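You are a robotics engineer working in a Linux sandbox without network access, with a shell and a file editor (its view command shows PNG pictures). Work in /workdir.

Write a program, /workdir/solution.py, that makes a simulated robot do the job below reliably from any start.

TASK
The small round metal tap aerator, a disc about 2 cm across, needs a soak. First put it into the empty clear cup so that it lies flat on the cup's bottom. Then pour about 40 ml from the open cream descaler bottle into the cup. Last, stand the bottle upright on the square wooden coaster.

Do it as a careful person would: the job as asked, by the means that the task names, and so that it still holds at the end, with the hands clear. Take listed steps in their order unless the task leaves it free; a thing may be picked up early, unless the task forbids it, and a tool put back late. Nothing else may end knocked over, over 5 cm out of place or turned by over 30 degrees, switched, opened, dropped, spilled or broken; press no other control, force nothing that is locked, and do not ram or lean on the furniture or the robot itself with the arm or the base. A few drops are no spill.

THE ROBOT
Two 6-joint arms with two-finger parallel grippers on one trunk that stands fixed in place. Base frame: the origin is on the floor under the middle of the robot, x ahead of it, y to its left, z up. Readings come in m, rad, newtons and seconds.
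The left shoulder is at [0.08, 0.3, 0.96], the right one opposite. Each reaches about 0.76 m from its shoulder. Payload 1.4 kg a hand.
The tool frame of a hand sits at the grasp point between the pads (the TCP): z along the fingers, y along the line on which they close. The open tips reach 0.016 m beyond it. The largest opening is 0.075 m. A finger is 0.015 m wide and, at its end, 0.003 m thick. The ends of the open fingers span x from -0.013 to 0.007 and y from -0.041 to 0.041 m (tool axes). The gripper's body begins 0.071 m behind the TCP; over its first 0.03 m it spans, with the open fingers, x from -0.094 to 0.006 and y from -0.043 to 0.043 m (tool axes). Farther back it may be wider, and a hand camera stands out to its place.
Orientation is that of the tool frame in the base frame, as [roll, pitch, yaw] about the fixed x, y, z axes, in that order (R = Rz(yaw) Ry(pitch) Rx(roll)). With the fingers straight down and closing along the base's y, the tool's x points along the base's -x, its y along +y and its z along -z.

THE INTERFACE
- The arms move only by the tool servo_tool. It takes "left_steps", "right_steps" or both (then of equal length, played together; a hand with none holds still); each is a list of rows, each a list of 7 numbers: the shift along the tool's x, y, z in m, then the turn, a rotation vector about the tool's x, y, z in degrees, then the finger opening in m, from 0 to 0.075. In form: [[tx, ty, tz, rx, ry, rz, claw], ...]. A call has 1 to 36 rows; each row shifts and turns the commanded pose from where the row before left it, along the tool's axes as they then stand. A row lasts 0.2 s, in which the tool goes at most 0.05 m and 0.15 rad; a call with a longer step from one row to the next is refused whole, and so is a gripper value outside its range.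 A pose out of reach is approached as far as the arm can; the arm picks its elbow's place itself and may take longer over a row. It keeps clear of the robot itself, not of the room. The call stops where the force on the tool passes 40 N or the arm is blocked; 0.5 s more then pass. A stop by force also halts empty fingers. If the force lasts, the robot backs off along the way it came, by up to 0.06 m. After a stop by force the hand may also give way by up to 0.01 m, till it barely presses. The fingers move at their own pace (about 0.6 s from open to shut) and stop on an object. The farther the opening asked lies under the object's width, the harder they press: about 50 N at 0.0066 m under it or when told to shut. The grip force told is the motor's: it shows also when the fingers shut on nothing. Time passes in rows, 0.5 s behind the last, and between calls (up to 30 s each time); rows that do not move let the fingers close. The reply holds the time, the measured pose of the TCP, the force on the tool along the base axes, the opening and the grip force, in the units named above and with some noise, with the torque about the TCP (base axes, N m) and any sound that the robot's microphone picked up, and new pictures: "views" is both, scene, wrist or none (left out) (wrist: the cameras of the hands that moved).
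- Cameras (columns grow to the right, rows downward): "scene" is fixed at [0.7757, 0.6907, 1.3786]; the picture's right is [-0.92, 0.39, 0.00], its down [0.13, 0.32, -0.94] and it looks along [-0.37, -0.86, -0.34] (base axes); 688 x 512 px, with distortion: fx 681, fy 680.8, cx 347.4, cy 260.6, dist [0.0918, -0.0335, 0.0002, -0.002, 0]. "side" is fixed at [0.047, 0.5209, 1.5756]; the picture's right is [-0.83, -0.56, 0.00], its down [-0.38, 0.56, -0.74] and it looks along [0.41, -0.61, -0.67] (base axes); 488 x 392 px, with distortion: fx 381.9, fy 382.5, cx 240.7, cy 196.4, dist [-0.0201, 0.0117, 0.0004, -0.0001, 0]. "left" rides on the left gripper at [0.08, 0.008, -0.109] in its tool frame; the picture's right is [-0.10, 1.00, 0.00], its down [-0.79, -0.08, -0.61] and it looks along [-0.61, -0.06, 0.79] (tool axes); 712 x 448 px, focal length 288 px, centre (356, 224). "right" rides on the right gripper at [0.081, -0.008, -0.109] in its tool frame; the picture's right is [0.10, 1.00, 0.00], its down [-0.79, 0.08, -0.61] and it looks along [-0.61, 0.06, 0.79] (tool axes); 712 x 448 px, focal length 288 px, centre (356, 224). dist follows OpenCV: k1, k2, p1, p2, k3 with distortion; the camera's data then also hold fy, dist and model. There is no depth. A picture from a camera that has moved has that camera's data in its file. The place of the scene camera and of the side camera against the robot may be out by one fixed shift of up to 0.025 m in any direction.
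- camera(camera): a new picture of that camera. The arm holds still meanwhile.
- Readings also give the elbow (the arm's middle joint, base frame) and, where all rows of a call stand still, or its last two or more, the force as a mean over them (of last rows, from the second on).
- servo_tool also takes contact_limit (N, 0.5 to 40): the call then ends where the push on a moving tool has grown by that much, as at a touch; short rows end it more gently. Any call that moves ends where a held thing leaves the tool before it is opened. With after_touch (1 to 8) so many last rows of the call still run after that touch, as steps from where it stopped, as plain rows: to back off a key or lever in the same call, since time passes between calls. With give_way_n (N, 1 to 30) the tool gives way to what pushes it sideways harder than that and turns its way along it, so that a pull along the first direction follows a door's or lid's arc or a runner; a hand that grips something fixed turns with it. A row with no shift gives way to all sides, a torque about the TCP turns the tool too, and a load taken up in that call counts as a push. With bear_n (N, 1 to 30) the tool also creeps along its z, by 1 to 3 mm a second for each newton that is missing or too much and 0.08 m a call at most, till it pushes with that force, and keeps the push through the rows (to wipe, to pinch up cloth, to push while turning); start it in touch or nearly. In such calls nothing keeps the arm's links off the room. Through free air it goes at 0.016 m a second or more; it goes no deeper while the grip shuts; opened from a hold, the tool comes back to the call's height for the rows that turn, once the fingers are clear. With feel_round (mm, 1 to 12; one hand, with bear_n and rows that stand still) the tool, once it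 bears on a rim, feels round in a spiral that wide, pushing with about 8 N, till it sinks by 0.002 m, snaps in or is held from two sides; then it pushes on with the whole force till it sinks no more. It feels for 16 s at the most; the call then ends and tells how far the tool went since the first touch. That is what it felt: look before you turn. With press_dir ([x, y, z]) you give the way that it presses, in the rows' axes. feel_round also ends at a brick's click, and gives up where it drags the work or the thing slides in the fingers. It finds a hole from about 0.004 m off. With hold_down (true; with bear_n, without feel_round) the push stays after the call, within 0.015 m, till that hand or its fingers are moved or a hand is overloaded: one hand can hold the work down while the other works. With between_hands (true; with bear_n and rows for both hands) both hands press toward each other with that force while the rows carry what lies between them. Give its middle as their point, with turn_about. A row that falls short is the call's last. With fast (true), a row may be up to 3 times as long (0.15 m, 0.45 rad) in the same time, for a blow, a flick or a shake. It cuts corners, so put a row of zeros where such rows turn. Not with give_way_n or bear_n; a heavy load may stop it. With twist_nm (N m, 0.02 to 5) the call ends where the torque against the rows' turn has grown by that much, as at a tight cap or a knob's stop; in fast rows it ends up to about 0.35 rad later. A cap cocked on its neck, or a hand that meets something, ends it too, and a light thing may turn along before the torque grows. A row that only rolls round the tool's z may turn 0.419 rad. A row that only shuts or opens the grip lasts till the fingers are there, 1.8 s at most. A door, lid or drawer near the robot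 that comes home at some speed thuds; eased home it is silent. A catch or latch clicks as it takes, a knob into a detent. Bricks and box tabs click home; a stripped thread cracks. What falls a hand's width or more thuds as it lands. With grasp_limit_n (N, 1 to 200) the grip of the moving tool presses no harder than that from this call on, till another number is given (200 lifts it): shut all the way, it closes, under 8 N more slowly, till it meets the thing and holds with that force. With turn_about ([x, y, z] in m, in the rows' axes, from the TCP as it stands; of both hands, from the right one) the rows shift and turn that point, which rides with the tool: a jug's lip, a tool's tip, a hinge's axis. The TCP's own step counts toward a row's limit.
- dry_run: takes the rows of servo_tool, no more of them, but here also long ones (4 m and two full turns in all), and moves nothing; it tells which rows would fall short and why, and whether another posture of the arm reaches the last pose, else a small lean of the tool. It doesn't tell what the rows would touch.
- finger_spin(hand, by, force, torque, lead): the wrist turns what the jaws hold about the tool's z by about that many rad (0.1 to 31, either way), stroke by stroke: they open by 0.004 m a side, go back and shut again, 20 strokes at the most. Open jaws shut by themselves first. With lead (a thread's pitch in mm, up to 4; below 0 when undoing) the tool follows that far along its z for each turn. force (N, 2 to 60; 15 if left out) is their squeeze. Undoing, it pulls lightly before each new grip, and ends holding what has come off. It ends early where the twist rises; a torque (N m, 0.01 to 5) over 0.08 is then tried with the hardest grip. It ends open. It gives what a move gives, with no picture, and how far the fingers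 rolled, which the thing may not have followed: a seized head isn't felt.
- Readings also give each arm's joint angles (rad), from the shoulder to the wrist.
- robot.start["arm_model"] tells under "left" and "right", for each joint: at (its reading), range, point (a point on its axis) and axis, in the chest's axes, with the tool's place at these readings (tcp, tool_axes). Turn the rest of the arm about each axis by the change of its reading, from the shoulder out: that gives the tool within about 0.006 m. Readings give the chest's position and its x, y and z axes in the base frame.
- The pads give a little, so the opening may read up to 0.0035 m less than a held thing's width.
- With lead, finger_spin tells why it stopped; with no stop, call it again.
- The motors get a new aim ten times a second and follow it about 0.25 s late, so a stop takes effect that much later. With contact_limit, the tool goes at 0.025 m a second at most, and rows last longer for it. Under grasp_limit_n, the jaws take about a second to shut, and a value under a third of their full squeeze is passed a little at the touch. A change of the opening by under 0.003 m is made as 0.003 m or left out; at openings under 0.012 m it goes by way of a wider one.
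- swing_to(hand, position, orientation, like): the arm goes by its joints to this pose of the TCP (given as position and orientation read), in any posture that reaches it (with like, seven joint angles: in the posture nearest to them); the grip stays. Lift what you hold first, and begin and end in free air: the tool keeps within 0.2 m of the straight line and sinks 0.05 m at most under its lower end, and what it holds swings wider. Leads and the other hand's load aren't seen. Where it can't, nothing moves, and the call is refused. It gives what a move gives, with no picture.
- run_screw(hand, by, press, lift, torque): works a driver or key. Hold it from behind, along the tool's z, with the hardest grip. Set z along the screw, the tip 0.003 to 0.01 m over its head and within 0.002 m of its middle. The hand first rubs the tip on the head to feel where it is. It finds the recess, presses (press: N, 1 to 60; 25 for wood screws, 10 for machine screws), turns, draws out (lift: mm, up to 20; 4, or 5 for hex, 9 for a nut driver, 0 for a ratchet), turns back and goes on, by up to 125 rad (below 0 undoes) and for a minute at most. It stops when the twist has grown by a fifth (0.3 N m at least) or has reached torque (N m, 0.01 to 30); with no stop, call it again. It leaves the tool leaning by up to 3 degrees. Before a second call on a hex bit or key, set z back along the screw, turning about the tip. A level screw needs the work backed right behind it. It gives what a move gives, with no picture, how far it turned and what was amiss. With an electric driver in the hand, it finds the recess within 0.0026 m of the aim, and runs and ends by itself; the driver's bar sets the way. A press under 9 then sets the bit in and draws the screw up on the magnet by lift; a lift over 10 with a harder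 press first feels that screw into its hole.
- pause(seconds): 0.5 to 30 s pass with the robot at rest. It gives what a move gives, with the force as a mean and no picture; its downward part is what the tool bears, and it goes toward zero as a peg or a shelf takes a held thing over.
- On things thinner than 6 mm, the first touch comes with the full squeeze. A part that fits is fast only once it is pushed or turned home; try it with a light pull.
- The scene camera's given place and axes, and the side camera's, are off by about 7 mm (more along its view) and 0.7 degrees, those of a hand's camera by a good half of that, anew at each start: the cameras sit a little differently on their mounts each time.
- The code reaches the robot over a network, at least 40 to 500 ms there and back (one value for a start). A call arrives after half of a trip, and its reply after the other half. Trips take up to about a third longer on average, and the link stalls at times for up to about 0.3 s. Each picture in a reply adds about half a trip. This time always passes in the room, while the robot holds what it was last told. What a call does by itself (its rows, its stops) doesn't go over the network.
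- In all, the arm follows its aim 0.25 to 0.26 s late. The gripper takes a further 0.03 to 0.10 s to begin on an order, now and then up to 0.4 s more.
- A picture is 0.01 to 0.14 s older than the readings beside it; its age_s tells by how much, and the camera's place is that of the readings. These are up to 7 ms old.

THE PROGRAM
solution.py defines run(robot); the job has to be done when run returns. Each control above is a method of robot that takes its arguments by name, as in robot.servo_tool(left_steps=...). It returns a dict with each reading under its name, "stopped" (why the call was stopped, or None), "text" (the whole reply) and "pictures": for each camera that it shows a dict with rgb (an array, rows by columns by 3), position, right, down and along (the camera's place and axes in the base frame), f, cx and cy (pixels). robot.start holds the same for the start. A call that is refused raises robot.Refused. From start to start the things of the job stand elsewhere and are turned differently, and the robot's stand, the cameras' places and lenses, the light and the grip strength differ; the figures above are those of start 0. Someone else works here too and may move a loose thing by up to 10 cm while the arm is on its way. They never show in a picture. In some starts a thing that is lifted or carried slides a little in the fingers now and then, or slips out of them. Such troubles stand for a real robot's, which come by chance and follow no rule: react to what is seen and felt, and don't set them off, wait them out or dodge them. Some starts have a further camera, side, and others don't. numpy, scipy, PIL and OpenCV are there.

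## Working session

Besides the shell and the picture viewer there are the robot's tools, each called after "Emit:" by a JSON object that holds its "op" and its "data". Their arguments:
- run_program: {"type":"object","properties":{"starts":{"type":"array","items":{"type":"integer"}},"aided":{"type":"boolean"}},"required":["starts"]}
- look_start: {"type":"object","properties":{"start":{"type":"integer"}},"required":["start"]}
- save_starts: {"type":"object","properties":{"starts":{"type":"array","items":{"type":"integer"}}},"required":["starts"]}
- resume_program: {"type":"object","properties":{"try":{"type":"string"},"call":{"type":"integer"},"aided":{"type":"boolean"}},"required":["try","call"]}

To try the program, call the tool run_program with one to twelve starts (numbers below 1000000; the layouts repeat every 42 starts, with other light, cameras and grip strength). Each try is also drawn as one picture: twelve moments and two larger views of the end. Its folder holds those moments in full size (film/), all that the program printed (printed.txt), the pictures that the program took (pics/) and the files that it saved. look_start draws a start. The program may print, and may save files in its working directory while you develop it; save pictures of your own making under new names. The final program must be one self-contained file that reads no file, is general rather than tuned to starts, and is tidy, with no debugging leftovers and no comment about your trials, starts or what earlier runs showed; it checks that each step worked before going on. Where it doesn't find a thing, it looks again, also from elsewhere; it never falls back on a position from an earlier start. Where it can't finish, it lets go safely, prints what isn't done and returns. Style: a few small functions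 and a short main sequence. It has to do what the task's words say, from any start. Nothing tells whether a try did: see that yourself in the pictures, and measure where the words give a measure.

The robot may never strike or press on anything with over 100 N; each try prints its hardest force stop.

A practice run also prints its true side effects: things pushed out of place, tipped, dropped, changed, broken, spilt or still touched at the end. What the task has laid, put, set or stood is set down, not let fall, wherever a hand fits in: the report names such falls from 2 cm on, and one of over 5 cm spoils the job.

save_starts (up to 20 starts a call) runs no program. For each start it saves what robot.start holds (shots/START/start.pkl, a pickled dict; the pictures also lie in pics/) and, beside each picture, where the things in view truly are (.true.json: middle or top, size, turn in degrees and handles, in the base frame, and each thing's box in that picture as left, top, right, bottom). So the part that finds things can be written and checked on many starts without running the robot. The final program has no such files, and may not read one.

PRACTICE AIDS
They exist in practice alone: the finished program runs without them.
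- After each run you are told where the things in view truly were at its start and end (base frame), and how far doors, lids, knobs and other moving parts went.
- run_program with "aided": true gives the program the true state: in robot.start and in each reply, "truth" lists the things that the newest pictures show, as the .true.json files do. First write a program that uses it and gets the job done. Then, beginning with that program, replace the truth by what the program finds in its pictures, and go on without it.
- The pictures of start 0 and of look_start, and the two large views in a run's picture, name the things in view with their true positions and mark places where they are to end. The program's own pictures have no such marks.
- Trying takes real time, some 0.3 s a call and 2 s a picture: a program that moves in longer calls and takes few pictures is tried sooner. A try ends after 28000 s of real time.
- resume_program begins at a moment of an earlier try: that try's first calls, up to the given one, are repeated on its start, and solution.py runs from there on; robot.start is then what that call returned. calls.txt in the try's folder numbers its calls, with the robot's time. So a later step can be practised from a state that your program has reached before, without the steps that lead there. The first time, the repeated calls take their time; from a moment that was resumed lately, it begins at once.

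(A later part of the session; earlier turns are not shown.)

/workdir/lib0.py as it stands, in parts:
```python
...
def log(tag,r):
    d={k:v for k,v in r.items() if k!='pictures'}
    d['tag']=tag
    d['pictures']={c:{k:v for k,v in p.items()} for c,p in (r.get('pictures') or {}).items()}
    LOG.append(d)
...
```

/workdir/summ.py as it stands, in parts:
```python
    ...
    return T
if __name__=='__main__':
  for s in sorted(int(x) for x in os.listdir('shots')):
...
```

View /workdir/view/a.jpg

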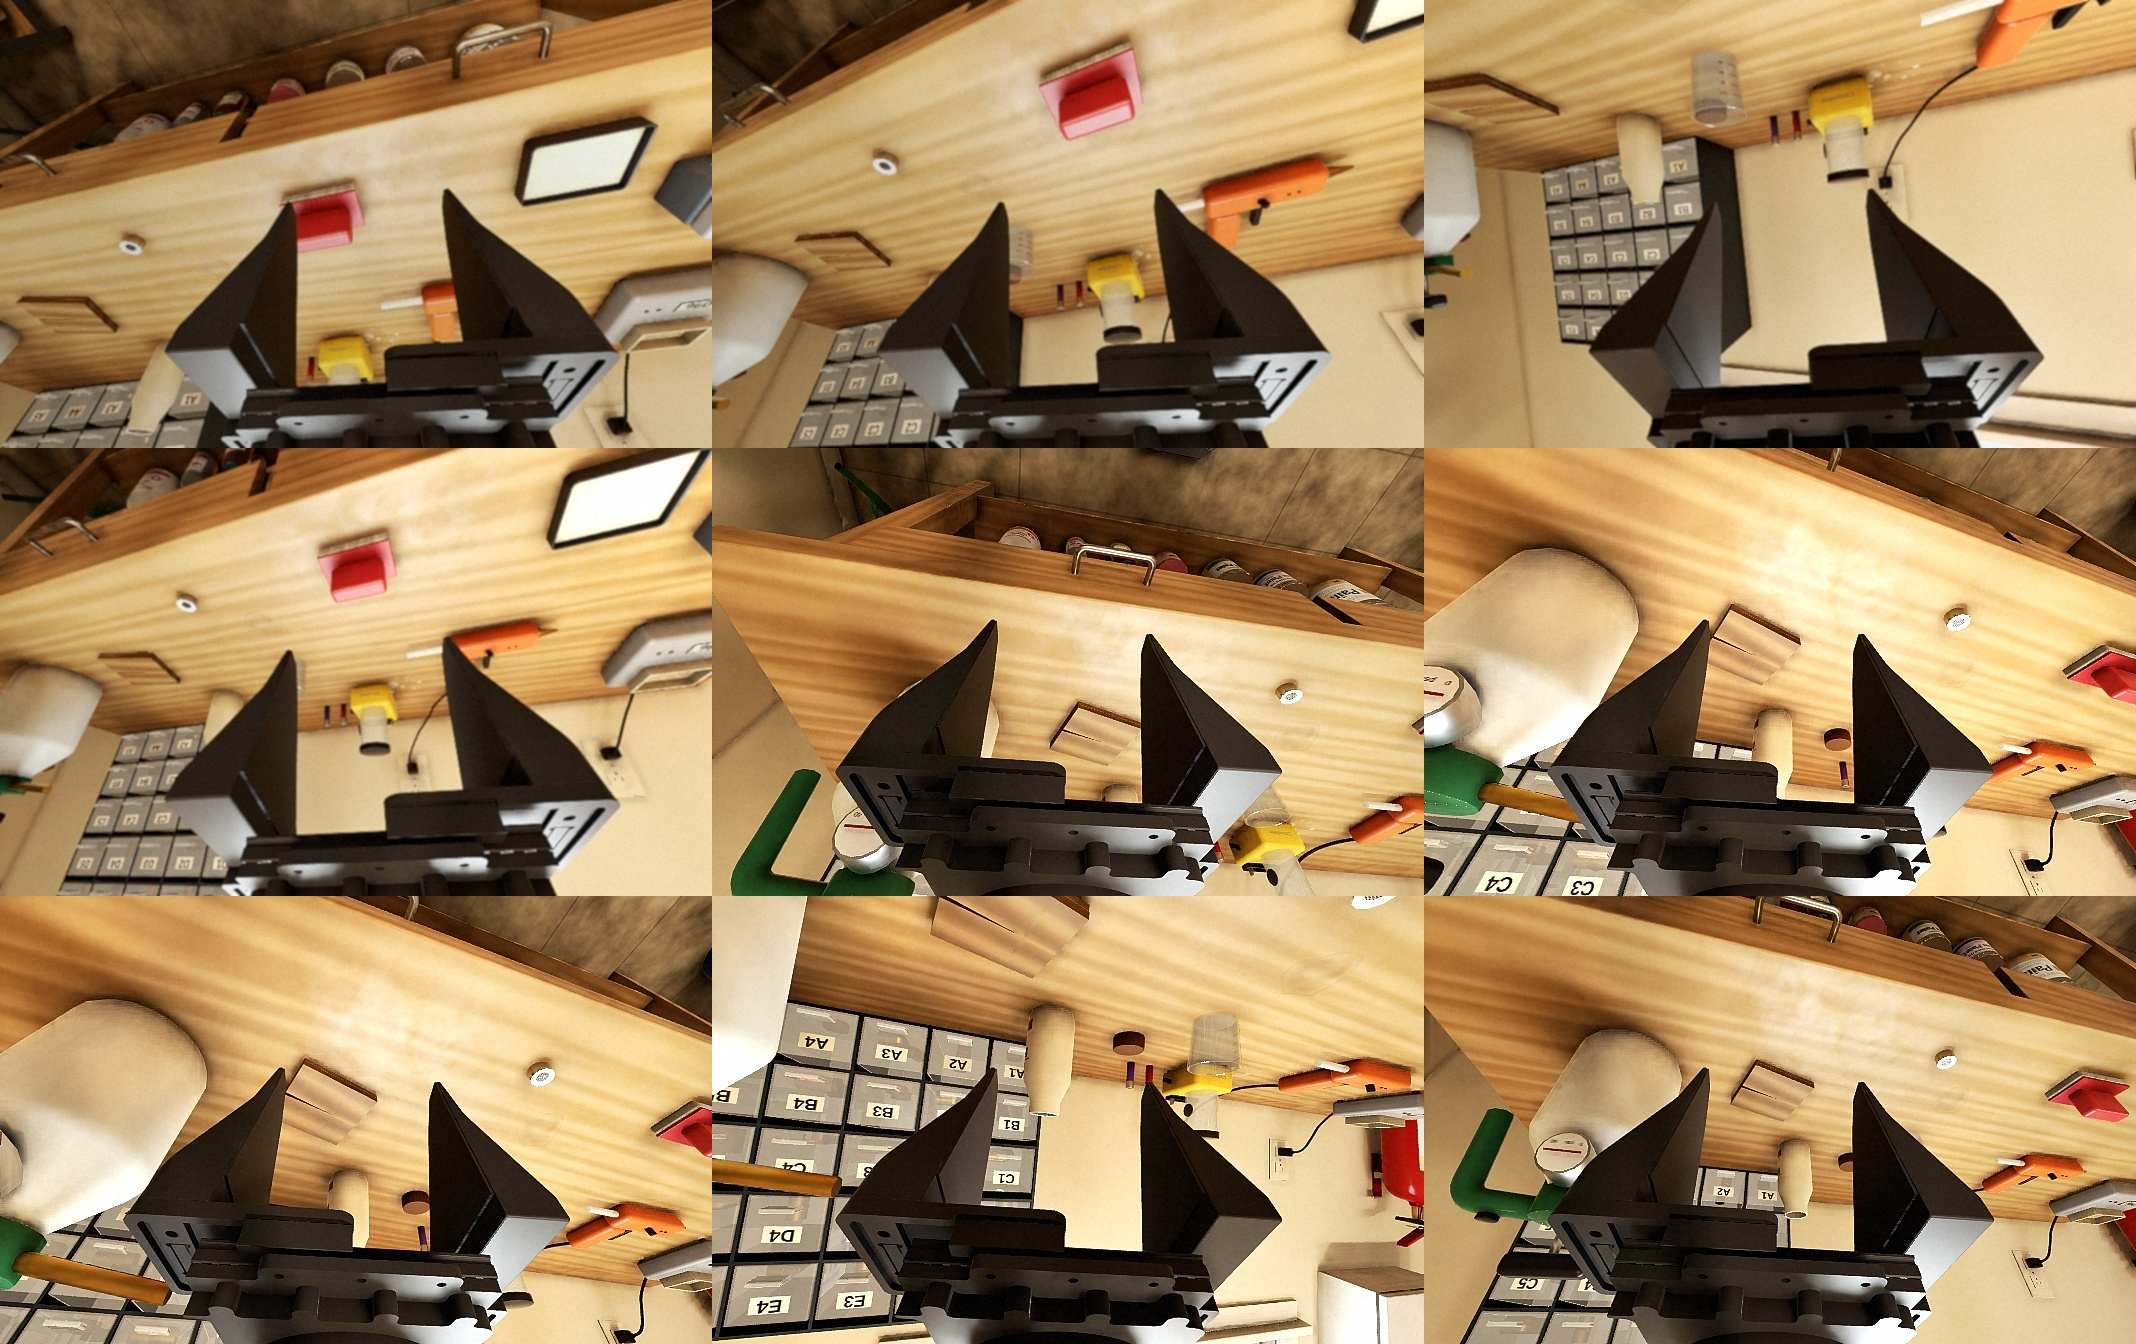

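```bash
cd /workdir; cat runs/003_start0/calls.txt | head -12; python3 -c "
import pickle
L=pickle.load(open('runs/003_start0/log.pkl','rb'))
print(L[1]['text'])
print([k for k in L[1]])
for i in (15,):
    print(L[i]['text']); print(L[i]['truth'][:3])
    print({c:{k:v for k,v in p.items() if k!='rgb'} for c,p in L[i]['pictures'].items()})
"; cat shots/0/pics/000_left.true.json | cut -c1-300
```

```text
1 1.8 s servo_tool
2 2.5 s servo_tool
3 3.3 s servo_tool
4 4.0 s servo_tool
5 4.8 s servo_tool
6 5.5 s servo_tool
7 6.2 s servo_tool
8 8.0 s servo_tool
9 8.7 s servo_tool
10 9.5 s servo_tool
11 10.2 s servo_tool
12 11.0 s servo_tool
t: 1.8
left_position: [0.29, 0.3007, 1.0319]
left_orientation: [3.133, -0.005, 3.136]
left_contact_force: [-2.3, 0.1, -2.4]
left_wrist_torque: [0.0, -0.05, -0.02]
left_gripper_width: 0.0749
left_gripper_force: 0.1
left_joint angles: [0.003, 0.03, 0.0, 1.59, 1.529, 1.58, -0.002]
left_elbow: [0.088, 0.3, 1.224]
left hand out of reach, approached as far as the arm can: row 6 (row 6: joint 4 at its end (1 is at the shoulder); short by 0.02 m and 0.0 rad)
right_position: [0.3073, -0.3027, 0.8845]
right_orientation: [-3.135, 0.007, 3.14]
right_contact_force: [-0.5, -0.5, 0.2]
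right_wrist_torque: [0.01, 0.01, 0.03]
right_gripper_width: 0.0749
right_gripper_force: 0.1
right_joint angles: [-0.005, 0.138, 0.0, 2.065, 0.932, 1.578, -0.003]
right_elbow: [0.1162, -0.3, 1.2208]
left joints allow a turn about the tool's z of: [1.571, -1.571]
chest position: [-0.0001, 0.0001, 0.9601]
chest axes: [[1.0, 0.0, 0.0], [0.0, 1.0, 0.0], [0.0, 0.0, 1.0]]
['stopped', 'text', 't', 'left_position', 'left_orientation', 'left_contact_force', 'left_wrist_torque', 'left_gripper_width', 'left_gripper_force', 'left_joint angles', 'left_elbow', 'left hand out of reach, approached as far as the arm can', 'right_position', 'right_orientation', 'right_contact_force', 'right_wrist_torque', 'right_gripper_width', 'right_gripper_force', 'right_joint angles', 'right_elbow', "left joints allow a turn about the tool's z of", 'chest position', 'chest axes', 'truth', 'cmd', 'tag', 'pictures']
t: 13.6
left_position: [0.3316, 0.2692, 1.0445]
left_orientation: [3.138, 0.064, 3.04]
left_contact_force: [-1.9, 0.9, -2.8]
left_wrist_torque: [0.0, 0.02, -0.03]
left_gripper_width: 0.0749
left_gripper_force: 0.1
left_joint angles: [0.113, 0.147, 0.0, 1.401, 1.531, 1.574, 0.012]
left_elbow: [0.1178, 0.2929, 1.2209]
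left hand out of reach, approached as far as the arm can: row 3 (row 3: joint 4 at its end (1 is at the shoulder); short by 0.026 m and 0.052 rad)
right_position: [0.2998, -0.3028, 1.0351]
right_orientation: [-3.135, 0.01, 3.136]
right_contact_force: [-3.3, -0.4, -2.5]
right_wrist_torque: [-0.02, -0.01, -0.04]
right_gripper_width: 0.0749
right_gripper_force: 0.1
right_joint angles: [-0.007, 0.054, 0.0, 1.548, 1.529, 1.578, -0.002]
right_elbow: [0.094, -0.3, 1.224]
left joints allow a turn about the tool's z of: [2.094, -2.094]
chest position: [-0.0001, 0.0001, 0.9601]
chest axes: [[1.0, 0.0, 0.0], [0.0, 1.0, 0.0], [0.0, 0.0, 1.0]]
[{'name': 'tap aerator', 'centre': [0.425, -0.021, 0.906], 'size': [0.022, 0.021, 0.012], 'yaw': 65.0, 'tilt': 0, 'foot_top_z': [0.9, 0.912]}, {'name': 'dosing cup', 'centre': [0.607, 0.037, 0.93], 'size': [0.06, 0.057, 0.06], 'yaw': -147.0, 'tilt': 0, 'foot_top_z': [0.9, 0.96]}, {'name': 'descaler bottle', 'centre': [0.683, -0.151, 0.965], 'size': [0.06, 0.058, 0.13], 'yaw': 32.0, 'tilt': 0, 'foot_top_z': [0.9, 1.03]}]
{'scene': {'position': array([0.7757, 0.6907, 1.3786]), 'right': array([-0.9195,  0.3932,  0.    ]), 'down': array([ 0.1348,  0.3154, -0.9393]), 'along': array([-0.3693, -0.8637, -0.343 ]), 'f': 681.0, 'cx': 347.4, 'cy': 260.6, 'fy': 680.8, 'dist': array([ 0.0918, -0.0335,  0.0002, -0.002 ,  0.    ]), 'model': 'radial', 'age_s': 0.025}, 'left': {'position': array([0.2457, 0.286 , 1.1493]), 'right': array([0.1957, 0.9806, 0.0097]), 'down': array([ 0.7361, -0.1533,  0.6593]), 'along': array([ 0.648 , -0.1219, -0.7519]), 'f': 288.3, 'cx': 356.0, 'cy': 224.0, 'age_s': 0.05}}
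{"time_s": 0.0, "things": [{"name": "tap aerator", "centre": [0.425, -0.021, 0.906], "size": [0.022, 0.021, 0.012], "yaw": 65.0, "tilt": 0, "foot_top_z": [0.9, 0.912]}, {"name": "dosing cup", "centre": [0.607, 0.037, 0.93], "size": [0.06, 0.057, 0.06], "yaw": -147.0, "tilt": 0, "foot_top_z": [0.9, 0
```

```bash
cd /workdir; cat > lib0.py <<'E'
import numpy as np, pickle, time, cv2
from scipy.spatial.transform import Rotation as Rot
np.set_printoptions(suppress=True,precision=4,linewidth=200)
rad=np.radians
def rv(v): return cv2.Rodrigues(np.array(v,float))[0]
def lg(R): return Rot.from_matrix(R).as_rotvec()
def aim(yaw,tilt,roll=0):
    return rv([0,0,yaw])@rv([0,-tilt,0])@np.diag([-1.,1,-1])@rv([0,0,roll])
LOG=[]
def log(tag,r):
    d={k:v for k,v in r.items() if k!='pictures'}
    d['tag']=tag
    d['pictures']={c:{k:v for k,v in p.items()} for c,p in (r.get('pictures') or {}).items()}
    LOG.append(d)
def dump():
    pickle.dump(LOG,open('log.pkl','wb'))
K6=[0,1,3,4,5,6]
class Arm:
    def __init__(s,robot,h,model=None):
        s.r=robot;s.h=h;s.last=robot.start
        s.g=min(s.last[h+'_gripper_width'],.075)
        s.base=np.array([.06,.3 if h=='left' else -.3,.96])
        m=(model or robot.start['arm_model'])[h];c=np.array([0,0,.96])
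        s.at=np.array(m['at'])[K6]; s.ax=np.array(m['axis'])[K6]; s.ax/=np.linalg.norm(s.ax,axis=1)[:,None]
        s.pt=np.array(m['point'])[K6]+c; s.rng=np.array(m['range'])[K6]
        s.p0=np.array(m['tcp'])+c; s.R0=Rot.from_matrix(np.array(m['tool_axes']).T).as_matrix()
        s.lo=s.rng[:,0]+.06;s.hi=s.rng[:,1]-.06;s.lo[2]=.4
    def fk(s,q,jac=False):
        R=np.eye(3);t=np.zeros(3);A=[];P=[]
        for a,p,d in zip(s.ax,s.pt,q-s.at):
            A.append(R@a);P.append(R@p+t)
            r=rv(a*d); t=t+R@(p-r@p); R=R@r
        p=R@s.p0+t
        if jac:
            A=np.array(A);P=np.array(P)
            return p,R@s.R0,np.vstack([np.cross(A,p-P).T,A.T]),P
        return p,R@s.R0
    def ik(s,p,R,q=None,n=60):
        q=s.at.copy() if q is None else q.copy()
        for i in range(n):
            pp,RR,J,_=s.fk(q,True)
            e=np.r_[p-pp,lg(R@RR.T)*.2]
            if np.linalg.norm(e)<2e-4: break
            J[3:]*=.2
            d=np.linalg.solve(J.T@J+1e-4*np.eye(6),J.T@e)
            q=np.clip(q+d*min(1,.4/abs(d).max()),s.lo,s.hi)
        return q,np.linalg.norm(e)
    def meas(s):
        return np.array(s.last[s.h+'_position']),Rot.from_euler('xyz',s.last[s.h+'_orientation']).as_matrix()
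    @property
    def p(s): return s.meas()[0]
    @property
    def R(s): return s.meas()[1]
    @property
    def q(s): return np.array(s.last[s.h+'_joint angles'])[K6]
    def yaw(s,p): return np.arctan2(p[1]-s.base[1],p[0]-s.base[0])
    def play(s,poses,tag,hold=0,**kw):
        rows=[list(map(float,[*(R0.T@(p1-p0)),*np.degrees(lg(R0.T@R1)),s.g])) for (p0,R0),(p1,R1) in zip(poses,poses[1:])]+[[0,0,0,0,0,0,s.g]]*hold
        for i in range(0,len(rows),36):
            k=dict(kw)
            if i+36<len(rows): k.pop('views',None)
            s.last=s.r.servo_tool(**{s.h+'_steps':rows[i:i+36]},**k)
        p,R=poses[-1]
        log(tag,s.last)
        mp,mR=s.meas()
        print(len(LOG)-1,tag,s.h,'t',s.last['t'],'p',mp.round(4),'err',((mp-p)*1e3).round(1),np.degrees(lg(mR@R.T)).round(1),'F',s.last[s.h+'_contact_force'],'w',s.last[s.h+'_gripper_width'],s.last[s.h+'_gripper_force'],s.last['stopped'],[l for l in s.last['text'].split('\n') if 'reach' in l or 'sound' in l])
        return s.last
    def go(s,p=None,R=None,g=None,step=.03,turn=.12,tag='',**kw):
        p0,R0=s.meas()
        p=p0 if p is None else np.array(p,float);R=R0 if R is None else R
        if g is not None: s.g=g
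        w=lg(R0.T@R);n=max(1,int(np.ceil(max(np.linalg.norm(p-p0)/step,np.linalg.norm(w)/turn))))
        return s.play([(p0+(p-p0)*i/n,R0@rv(w*i/n)) for i in range(n+1)],tag,**kw)
    def goq(s,q,g=None,step=.035,turn=.12,tag='',**kw):
        if g is not None: s.g=g
        q0=s.q;n=1
        while True:
            P=[s.fk(q0+(q-q0)*i/n) for i in range(n+1)]
            if all(np.linalg.norm(a[0]-b[0])<step and np.linalg.norm(lg(a[1].T@b[1]))<turn for a,b in zip(P,P[1:])): break
            n+=1
        return s.play(P,tag,**kw)
    def to(s,p,R,**kw):
        q,e=s.ik(np.array(p),R,s.q)
        if e>1e-3: print('unreach',e,q)
        return s.goq(q,**kw)
def tru(r,name):
    for t in r.get('truth',[]):
        if name in t['name']: return t
def tp(r,name): return np.array(tru(r,name)['centre'])
def cam(robot,c,tag=''):
    r=robot.camera(camera=c);log(tag,r);return r
E
cat > exp2.py <<'E'
def run(robot):
  try:
    log('start',robot.start)
    L,R=Arm(robot,'left'),Arm(robot,'right')
    a=tp(robot.start,'aerator');c=tp(robot.start,'dosing');b=tp(robot.start,'descaler')
    for A in (L,R):
        A.go(A.p+[-.02,0,.12],tag='up')
    A=R
    Ra=aim(A.yaw(a),rad(25))
    A.to(a+[-.05,-.05,.12],Ra,tag='over',views='wrist')
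    A.go(a+[0,0,.06],Ra,tag='over',views='wrist',g=.045)
    A.go(a+[0,0,.035],Ra,tag='over',views='wrist')
    A.go(a+[0,0,-.005],Ra,tag='touch',contact_limit=6,views='both')
    A.go(A.p+[0,0,.005],tag='back')
    A.go(tag='grip',g=0,grasp_limit_n=20,views='wrist')
    r=A.go(A.p+[0,0,.1],tag='lift',views='both'); print(tru(r,'aerator'), A.R.T@(tp(r,'aerator')-A.p))
    off=tp(r,'aerator')-A.p
    Rc=aim(A.yaw(c),rad(50))
    r=A.to(c+[-.02,-.02,.09],Rc,tag='overcup',views='both');print(tru(r,'aerator'), A.R.T@(tp(r,'aerator')-A.p))
    for z in (.05,.035,.02,.01,0,-.01):
        off=tp(r,'aerator')-A.p
        r=A.go(c+[.005,.003,z]-off,Rc,tag='in',views='both',contact_limit=8);print(tru(r,'aerator'), A.R.T@(tp(r,'aerator')-A.p),tru(r,'dosing'))
        if r['stopped'] or np.linalg.norm(tp(r,'dosing')-c)>.004: break
    r=A.go(tag='open',g=.028,views='both');print(tru(r,'aerator'),tru(r,'dosing'))
    r=A.go(A.p+[-.02,-.01,.06],tag='out',views='both');print(tru(r,'aerator'),tru(r,'dosing'))
    A.go(A.p+[-.08,-.08,.05],tag='out',g=.075)
    Rb=aim(A.yaw(b),rad(60));d=Rb[:,2]
    g=b+[0,0,.005]
    A.to(g-d*.09,Rb,tag='pre',views='both')
    A.go(g-d*.05,Rb,tag='pre',views='both')
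    r=A.go(g,Rb,tag='at',views='both',step=.015);print(tru(r,'descaler'))
    r=A.go(tag='grip',g=0,grasp_limit_n=40,views='both');print(tru(r,'descaler'))
    r=A.go(A.p+[0,0,.08],tag='lift',views='both',step=.015);print(tru(r,'descaler'),A.R.T@(tp(r,'descaler')-A.p))
  finally:
    dump()
E
cat lib0.py exp2.py > solution.py
```

```text
(no output)
```

Emit:
{"op": "run_program", "data": {"starts": [0], "aided": true}}

```text
start 0: the program ran to its end; ended at 29 s after 19 calls; force stops 0; side effects: descaler is still touched; picture: runs/004_start0/film.png
truly, at the start (base frame, m): tap aerator middle [0.425, -0.021, 0.906], turned 65.0 degrees; dosing cup middle [0.607, 0.037, 0.93], turned -147.0 degrees; descaler bottle middle [0.683, -0.151, 0.965], turned 32.0 degrees; split wooden coaster middle [0.538, -0.224, 0.906], turned 74.0 degrees; paint pad middle [0.43, 0.21, 0.927], turned -90.0 degrees; touch-up paint tray middle [0.43, 0.46, 0.91], turned -90.0 degrees; pressure sprayer middle [0.53, -0.411, 1.006], turned -90.0 degrees; right tool drawer middle [0.536, -0.23, 0.761], slid to 0.0 (shut 0.0, open 0.336); left tool drawer middle [0.536, 0.43, 0.761], slid to 0.0 (shut 0.0, open 0.336); glue gun switch middle [0.622, 0.362, 0.935], turned to -0.0 degrees (shut 0.0, open 40.0); sprayer vent key middle [0.576, -0.41, 1.056], slid to -0.0 (shut 0.0, open 0.003); glue gun middle [0.669, 0.35, 0.915], turned -90.0 degrees; sprayer pump handle middle [0.53, -0.41, 1.141], slid to -0.0 (shut 0.0, open 0.09); sprayer thumb trigger middle [0.53, -0.472, 1.105], slid to -0.0 (shut 0.0, open 0.003); glue gun trigger middle [0.672, 0.367, 0.915], slid to -0.0 (shut 0.0, open 0.014); dish soap bottle flip lid middle [0.134, -0.682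, 0.776], turned to -0.0 degrees (shut 0.0, open 150.0)
truly, at the end (base frame, m): tap aerator middle [0.606, 0.029, 0.91], turned -32.0 degrees; dosing cup middle [0.605, 0.038, 0.93], turned -145.0 degrees; descaler bottle middle [0.679, -0.154, 1.029], turned 32.0 degrees; split wooden coaster middle [0.538, -0.224, 0.906], turned 74.0 degrees; pipe coupling middle [0.834, -0.174, 1.01], turned -90.0 degrees; descaler cap middle [0.7, -0.03, 0.91], turned 0.0 degrees; pipe elbow middle [0.842, -0.189, 1.09], turned -90.0 degrees; parts drawer b1 middle [0.866, -0.178, 1.014], slid to 0.0 (shut 0.0, open 0.105); paint pad middle [0.43, 0.21, 0.927], turned -90.0 degrees; pipe nut middle [0.834, -0.182, 0.915], turned -90.0 degrees; pipe nut middle [0.834, -0.265, 1.085], turned -90.0 degrees; parts drawer c1 middle [0.866, -0.178, 1.099], slid to 0.0 (shut 0.0, open 0.105); pipe elbow middle [0.842, -0.28, 1.005], turned -90.0 degrees; parts drawer a1 middle [0.866, -0.178, 0.929], slid to 0.0 (shut 0.0, open 0.105); pipe nut middle [0.834, -0.174, 1.171], turned -90.0 degrees; pipe coupling middle [0.834, -0.265, 0.925], turned -90.0 degrees
truly, parts that move: right tool drawer slides from 0 (shut) to 336 (open) mm: 0 at the start, 0 to 0 on the way, 0 at the end; left tool drawer slides from 0 (shut) to 336 (open) mm: 0 at the start, 0 to 0 on the way, 0 at the end; glue gun switch turns from 0 (shut) to 40 (open) degrees: -0 at the start, -0 to -0 on the way, -0 at the end; sprayer vent key slides from 0 (shut) to 3 (open) mm: -0 at the start, -0 to -0 on the way, -0 at the end; sprayer pump handle slides from 0 (shut) to 90 (open) mm: -0 at the start, -0 to -0 on the way, -0 at the end; sprayer thumb trigger slides from 0 (shut) to 3 (open) mm: -0 at the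 start, -0 to -0 on the way, -0 at the end; glue gun trigger slides from 0 (shut) to 14 (open) mm: -0 at the start, -0 to -0 on the way, -0 at the end; dish soap bottle flip lid turns from 0 (shut) to 150 (open) degrees: -0 at the start, -0 to -0 on the way, -0 at the end
 stopped in row 1 (right hand): the force on the tool changed by as much as was asked; the commanded pose now lies on the row's line, as far along as the tool got []
{'name': 'tap aerator', 'centre': [0.591, 0.02, 0.989], 'size': [0.022, 0.021, 0.012], 'yaw': 69.0, 'tilt': 24, 'foot_top_z': [0.977, 1.0]} [ 0.0159 -0.0037  0.0217] {'name': 'dosing cup', 'centre': [0.607, 0.037, 0.93], 'size': [0.06, 0.057, 0.06], 'yaw': -147.0, 'tilt': 0, 'foot_top_z': [0.9, 0.96]}
12 open right t 18.1 p [0.5835 0.0194 1.0112] err [-0.5 -0.6 -4. ] [-0.2  0.2 -0. ] F [4.0, 2.9, 1.1] w 0.0281 0.0 None []
{'name': 'tap aerator', 'centre': [0.606, 0.029, 0.91], 'size': [0.022, 0.021, 0.012], 'yaw': -32.0, 'tilt': 180, 'foot_top_z': [0.904, 0.916]} {'name': 'dosing cup', 'centre': [0.605, 0.038, 0.93], 'size': [0.06, 0.057, 0.06], 'yaw': -145.0, 'tilt': 0, 'foot_top_z': [0.9, 0.96]}
13 out right t 19.5 p [0.5611 0.0068 1.0841] err [-2.4 -2.6 12.9] [ 0.9 -1.4  0.1] F [-6.0, -5.4, -3.4] w 0.0281 0.1 None []
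{'name': 'tap aerator', 'centre': [0.606, 0.029, 0.91], 'size': [0.022, 0.021, 0.012], 'yaw': -32.0, 'tilt': 180, 'foot_top_z': [0.904, 0.916]} {'name': 'dosing cup', 'centre': [0.605, 0.038, 0.93], 'size': [0.06, 0.057, 0.06], 'yaw': -145.0, 'tilt': 0, 'foot_top_z': [0.9, 0.96]}
14 out right t 21.1 p [ 0.4837 -0.0702  1.1279] err [ 2.6  3.  -6.2] [-0.7  1.5 -0.3] F [7.1, 4.6, 6.6] w 0.0749 0.0 None []
15 pre right t 22.9 p [ 0.6078 -0.1636  1.0274] err [ 0.6  5.5 12.4] [ 0.5 -1.3  0.7] F [3.1, 1.2, 3.8] w 0.0749 0.0 None []
16 pre right t 23.9 p [ 0.6394 -0.1617  0.9914] err [-1.5 -0.6 -3.6] [-0.1  0.2 -0. ] F [-9.9, -2.2, -1.0] w 0.0749 0.0 None []
17 at right t 25.3 p [ 0.6839 -0.1525  0.9711] err [ 0.9 -1.5  1.1] [-0.  -0.1 -0.1] F [-11.5, -2.8, -1.3] w 0.0749 0.0 None []
{'name': 'descaler bottle', 'centre': [0.683, -0.151, 0.965], 'size': [0.06, 0.058, 0.13], 'yaw': 32.0, 'tilt': 0, 'foot_top_z': [0.9, 1.03]}
18 grip right t 26.7 p [ 0.6848 -0.1528  0.9715] err [ 0.9 -0.3  0.4] [ 0.  -0.1  0. ] F [-6.0, -0.8, 0.4] w 0.0588 37.8 None []
{'name': 'descaler bottle', 'centre': [0.683, -0.153, 0.965], 'size': [0.06, 0.058, 0.13], 'yaw': 32.0, 'tilt': 0, 'foot_top_z': [0.9, 1.03]}
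19 lift right t 28.6 p [ 0.6805 -0.1543  1.036 ] err [ -4.3  -1.5 -15.5] [-0.6  2.6 -0.1] F [-13.3, -2.6, -6.0] w 0.0588 37.9 None []
{'name': 'descaler bottle', 'centre': [0.679, -0.154, 1.029], 'size': [0.06, 0.058, 0.13], 'yaw': 32.0, 'tilt': 3, 'foot_top_z': [0.963, 1.096]} [0.0067 0.0006 0.0026]
```

```bash
cd /workdir; head -24 runs/004_start0/printed.txt | cut -c1-330; cat > mont.py <<'E'
import cv2,sys,pickle,numpy as np
def mont(ims,out,cols=3,w=None):
    H=max(i.shape[0] for i in ims);W=max(i.shape[1] for i in ims)
    ims=[cv2.copyMakeBorder(i,0,H-i.shape[0],0,W-i.shape[1],0) for i in ims]
    while len(ims)%cols: ims.append(ims[0]*0)
    m=np.vstack([np.hstack(ims[i:i+cols]) for i in range(0,len(ims),cols)])
    if w: m=cv2.resize(m,(w,int(m.shape[0]*w/m.shape[1])),interpolation=cv2.INTER_AREA)
    cv2.imwrite(out,m)
if __name__=='__main__':
    L=pickle.load(open(f'runs/{sys.argv[1]}/log.pkl','rb'));ims=[]
    for a in sys.argv[3:]:
        i,c,*crop=a.split(':');im=L[int(i)]['pictures'][c]['rgb'][...,::-1].copy()
        if crop:
            x,y,w,h,s=map(int,crop[0].split(','));im=cv2.resize(im[y:y+h,x:x+w],None,fx=s,fy=s,interpolation=cv2.INTER_CUBIC)
        cv2.putText(im,f'{i} {L[int(i)]["tag"]}',(5,18),0,.6,(0,255,0),2);ims.append(im)
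    mont(ims,'view/a.jpg',int(sys.argv[2]))
E
python3 mont.py 004_start0 3 4:right 6:right 9:right 10:right 11:right 13:right 15:right 17:right 17:scene
```

```text
1 up left t 1.6 p [0.2848 0.3006 0.9979] err [-0.8 -0.5 -7.4] [ 0.   0.8 -0. ] F [-0.1, 0.3, -2.1] w 0.0749 0.1 None []
2 up right t 3.1 p [ 0.2859 -0.3025  0.9992] err [-1.4  0.  -5.3] [ 0.   0.7 -0. ] F [0.6, -0.1, -3.1] w 0.0749 0.0 None []
3 over right t 5.5 p [ 0.3739 -0.0745  1.0323] err [-1.1 -3.5  6.3] [-0.  -0.4 -0.5] F [-4.5, -4.4, -4.4] w 0.0749 0.2 None []
4 over right t 6.9 p [ 0.4254 -0.0216  0.9694] err [ 0.4 -0.6  3.4] [-0.  -0.3  0.6] F [-5.6, -4.6, -3.0] w 0.0451 0.0 None []
5 over right t 7.7 p [ 0.4292 -0.0167  0.9441] err [4.2 4.3 3.1] [ 0.5 -0.5 -0.1] F [0.9, 0.1, 2.0] w 0.0451 0.1 None []
6 touch right t 9.5 p [ 0.4262 -0.0196  0.9227] err [ 1.2  1.4 21.7] [ 0.2  0.  -0.1] F [-4.3, -4.0, -1.5] w 0.0451 0.0 stopped in row 2 (right hand): the force on the tool changed by as much as was asked; the commanded pose now lies on the row's line, as far along as the tool got []
7 back right t 10.3 p [ 0.4263 -0.0191  0.9288] err [0.1 0.5 1.1] [-0.2 -0.  -0. ] F [-5.6, -4.6, -3.1] w 0.0451 0.1 None []
8 grip right t 12.4 p [ 0.4266 -0.0202  0.929 ] err [ 0.3 -1.1  0.2] [-0.1  0.1 -0.1] F [2.4, 1.7, 0.4] w 0.0204 19.5 None []
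9 lift right t 13.8 p [ 0.4261 -0.0199  1.0298] err [-0.5  0.3  0.8] [ 0.2 -0.2  0.1] F [-6.4, -7.4, -6.8] w 0.0204 19.3 None []
{'name': 'tap aerator', 'centre': [0.429, -0.025, 1.007], 'size': [0.022, 0.021, 0.012], 'yaw': 69.0, 'tilt': 0, 'foot_top_z': [1.001, 1.013]} [ 0.0104 -0.0058  0.0203]
10 overcup right t 15.7 p [0.5835 0.0181 1.0208] err [-3.4  1.1  0.9] [-0.3  0.4  0.1] F [7.2, 5.1, 2.6] w 0.0202 17.8 None []
{'name': 'tap aerator', 'centre': [0.59, 0.02, 0.995], 'size': [0.022, 0.021, 0.012], 'yaw': 69.0, 'tilt': 24, 'foot_top_z': [0.983, 1.006]} [ 0.0154 -0.0018  0.0217]
11 in right t 16.8 p [0.584  0.02   1.0152] err [-21.5 -18.1   9.4] [-0.6  0.8  0.1] F [4.2, 2.2, 1.3] w 0.0202 18.1 stopped in row 1 (right hand): the force on the tool changed by as much as was asked; the commanded pose now lies on the row's line, as far along as the tool got []
{'name': 'tap aerator', 'centre': [0.591, 0.02, 0.989], 'size': [0.022, 0.021, 0.012], 'yaw': 69.0, 'tilt': 24, 'foot_top_z': [0.977, 1.0]} [ 0.0159 -0.0037  0.0217] {'name': 'dosing cup', 'centre': [0.607, 0.037, 0.93], 'size': [0.06, 0.057, 0.06], 'yaw': -147.0, 'tilt': 0, 'foot_top_z': [0.9, 0.96]}
12 open right t 18.1 p [0.5835 0.0194 1.0112] err [-0.5 -0.6 -4. ] [-0.2  0.2 -0. ] F [4.0, 2.9, 1.1] w 0.0281 0.0 None []
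{'name': 'tap aerator', 'centre': [0.606, 0.029, 0.91], 'size': [0.022, 0.021, 0.012], 'yaw': -32.0, 'tilt': 180, 'foot_top_z': [0.904, 0.916]} {'name': 'dosing cup', 'centre': [0.605, 0.038, 0.93], 'size': [0.06, 0.057, 0.06], 'yaw': -145.0, 'tilt': 0, 'foot_top_z': [0.9, 0.96]}
13 out right t 19.5 p [0.5611 0.0068 1.0841] err [-2.4 -2.6 12.9] [ 0.9 -1.4  0.1] F [-6.0, -5.4, -3.4] w 0.0281 0.1 None []
{'name': 'tap aerator', 'centre': [0.606, 0.029, 0.91], 'size': [0.022, 0.021, 0.012], 'yaw': -32.0, 'tilt': 180, 'foot_top_z': [0.904, 0.916]} {'name': 'dosing cup', 'centre': [0.605, 0.038, 0.93], 'size': [0.06, 0.057, 0.06], 'yaw': -145.0, 'tilt': 0, 'foot_top_z': [0.9, 0.96]}
14 out right t 21.1 p [ 0.4837 -0.0702  1.1279] err [ 2.6  3.  -6.2] [-0.7  1.5 -0.3] F [7.1, 4.6, 6.6] w 0.0749 0.0 None []
15 pre right t 22.9 p [ 0.6078 -0.1636  1.0274] err [ 0.6  5.5 12.4] [ 0.5 -1.3  0.7] F [3.1, 1.2, 3.8] w 0.0749 0.0 None []
16 pre right t 23.9 p [ 0.6394 -0.1617  0.9914] err [-1.5 -0.6 -3.6] [-0.1  0.2 -0. ] F [-9.9, -2.2, -1.0] w 0.0749 0.0 None []
17 at right t 25.3 p [ 0.6839 -0.1525  0.9711] err [ 0.9 -1.5  1.1] [-0.  -0.1 -0.1] F [-11.5, -2.8, -1.3] w 0.0749 0.0 None []
{'name': 'descaler bottle', 'centre': [0.683, -0.151, 0.965], 'size': [0.06, 0.058, 0.13], 'yaw': 32.0, 'tilt': 0, 'foot_top_z': [0.9, 1.03]}
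18 grip right t 26.7 p [ 0.6848 -0.1528  0.9715] err [ 0.9 -0.3  0.4] [ 0.  -0.1  0. ] F [-6.0, -0.8, 0.4] w 0.0588 37.8 None []
```

View /workdir/view/a.jpg

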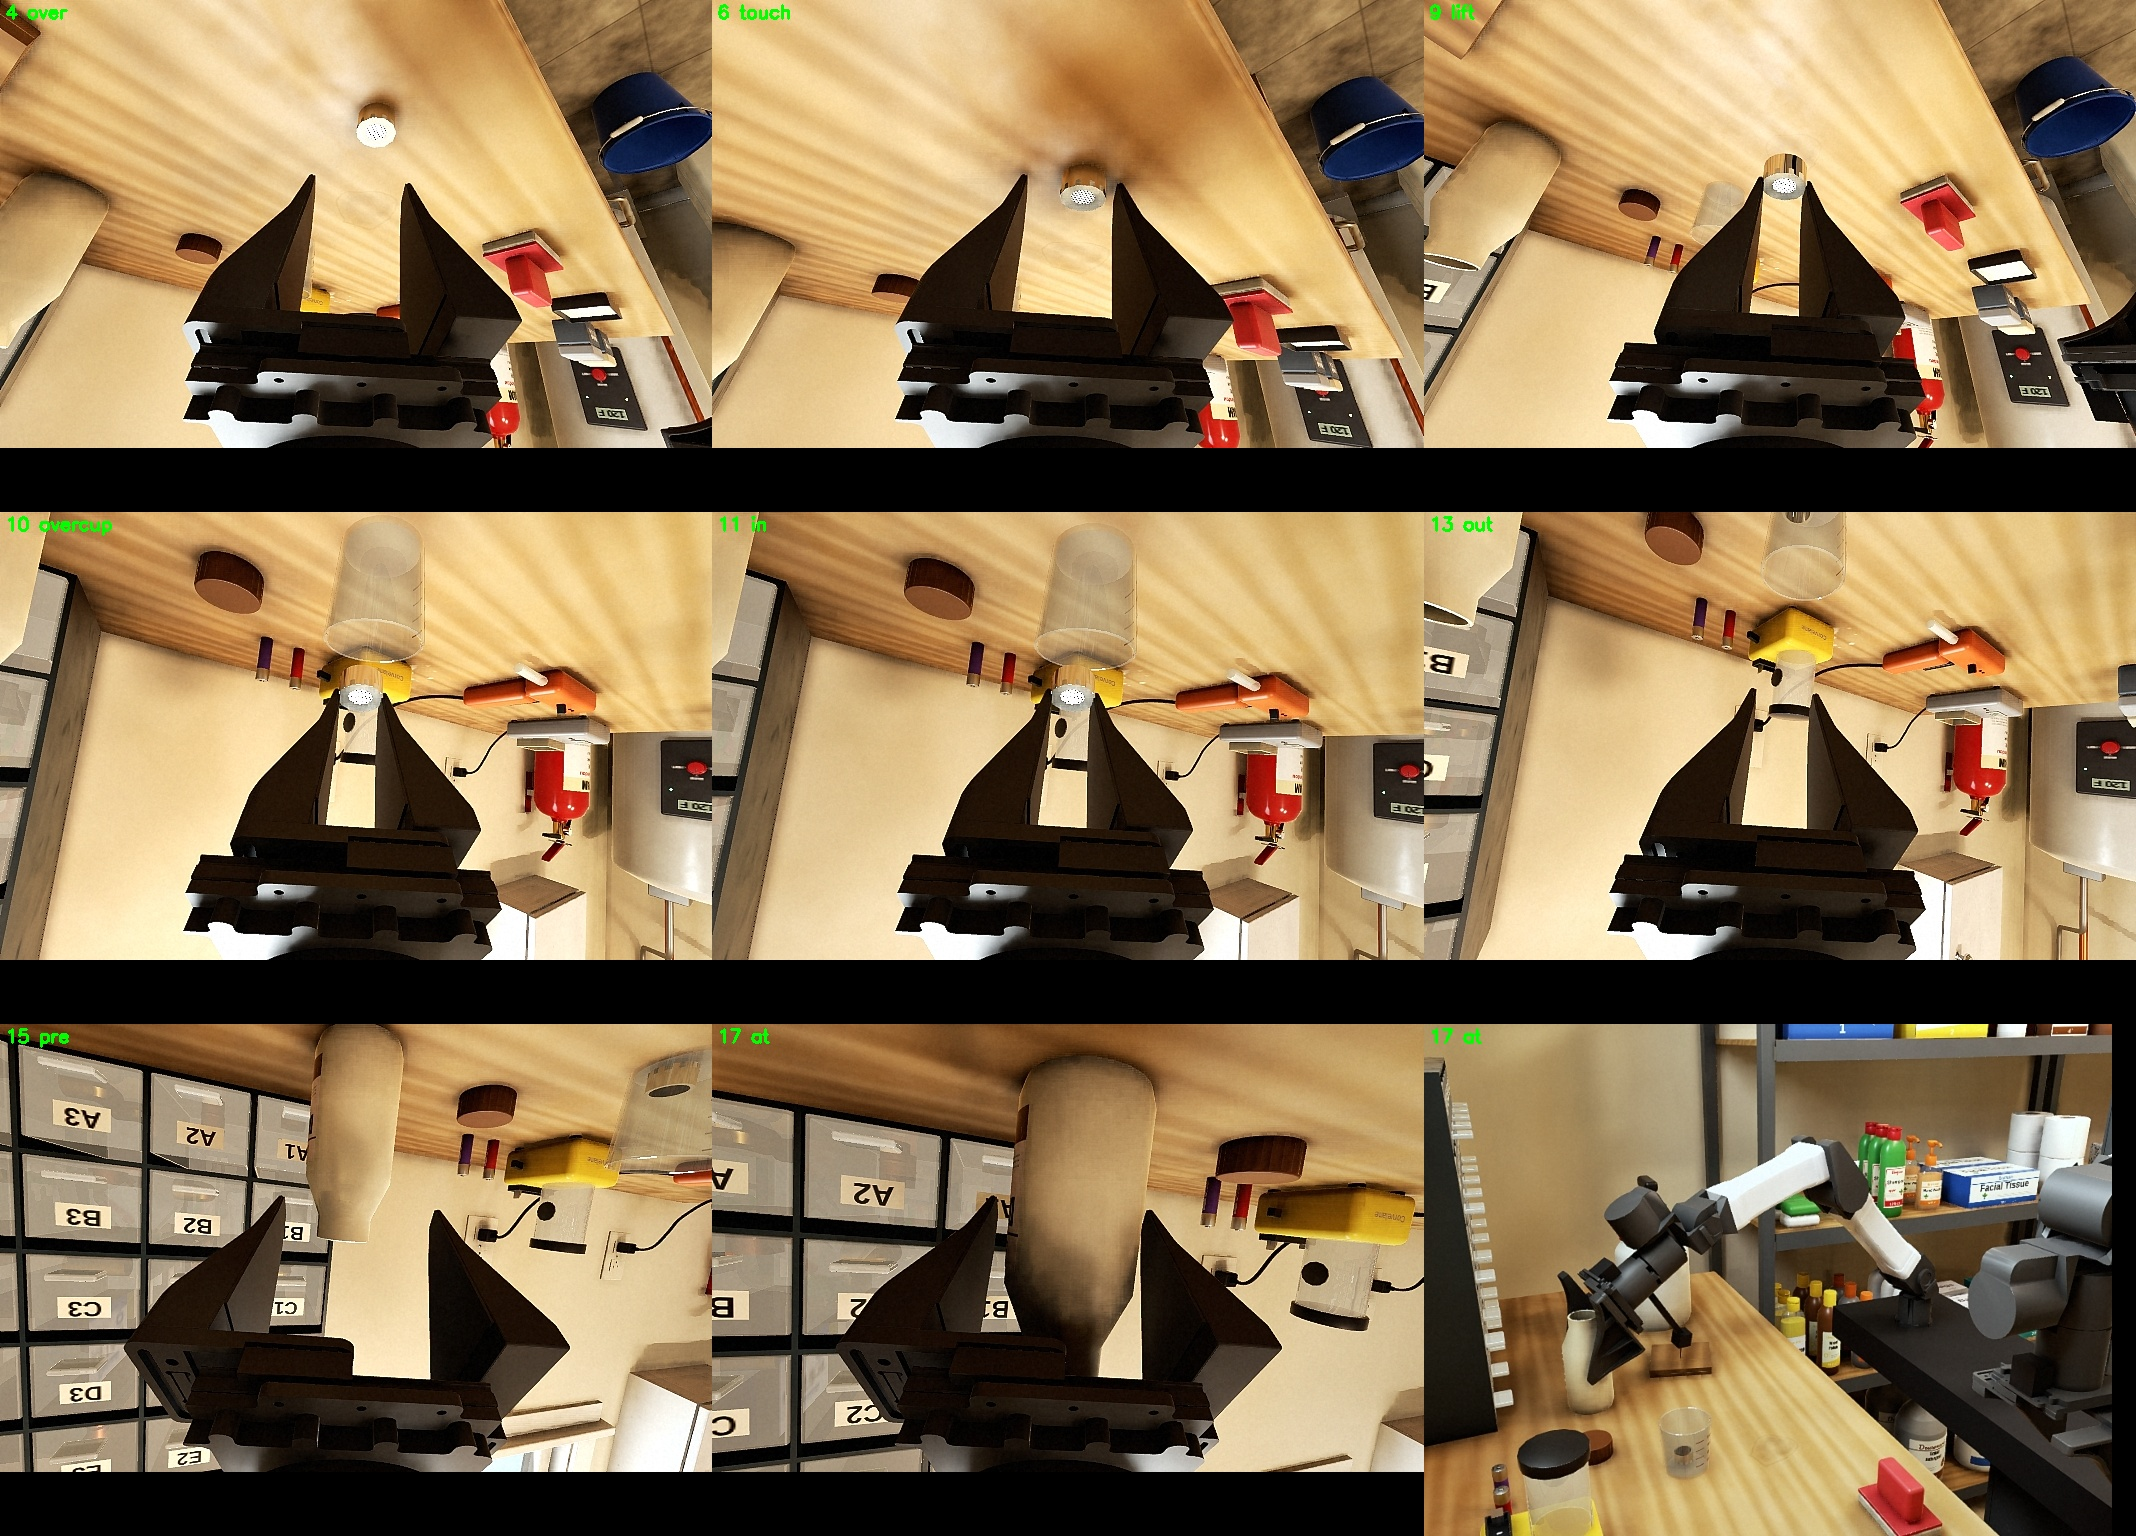

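```bash
cd /workdir; python3 - <<'E'
import pickle
d=pickle.load(open('shots/0/start.pkl','rb'))
open('model.py','w').write('MODEL='+repr(d['arm_model'])+'\n')
E
cat > exp3.py <<'E'
def run(robot):
  try:
    log('start',robot.start)
    L,R=Arm(robot,'left',MODEL),Arm(robot,'right',MODEL);R.g=0
    c=np.array([.605,.038,.9])
    y=L.yaw(c);d=np.array([np.cos(y),np.sin(y),0])
    L.to(c-d*.16+[0,0,.13],aim(y,rad(35)),tag='obs')
    L.go(c-d*.085+[0,0,.075],aim(y,rad(42)),tag='obs',views='both')
    r=R.last=L.last
    r=R.go(R.p+[0,0,.03],tag='up',views='wrist')
    b=tp(r,'descaler');ob=R.R.T@(b-R.p)
    Rg=aim(0,rad(60)) # bottle upright in hand
    y=R.yaw(c+[0,-.07,0]);k=-np.array([np.cos(y),np.sin(y),0]);d=np.cross(k,[0,0,1])
    def pose(phi):
        Q=rv(k*phi);u=Q@[0,0,1];e=Q@d
        h=np.interp(np.degrees(phi),[0,45,60,75,90],[.14,.06,.04,.025,.018])
        lip=c+[0,0,.06+h]-d*np.interp(np.degrees(phi),[0,45],[.04,.01])
        ctr=lip-e*.016-u*.065
        Rt=Q@aim(y,rad(60))
        return ctr-Rt@ob,Rt
    R.go(*pose(0),tag='pre',step=.015)
    r=R.go(*pose(rad(25)),tag='pre',step=.015,hold=1,views='wrist')
    for a in list(range(45,100,4)):
        r=R.go(*pose(rad(a)),tag=f'a{a}',step=.015,turn=.04,hold=3,views='both')
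        print(tru(r,'descaler'),tru(r,'dosing')['centre'],(pose(rad(a))[0]+pose(rad(a))[1]@ob).round(3))
        cam(robot,'left',f'a{a}')
        if a>88:break
    r=R.go(*pose(rad(45)),tag='back',step=.03)
    cam(robot,'left','end');cam(robot,'side','end')
  finally:
    dump()
E
cat lib0.py model.py exp3.py > solution.py
```

```text
(no output)
```

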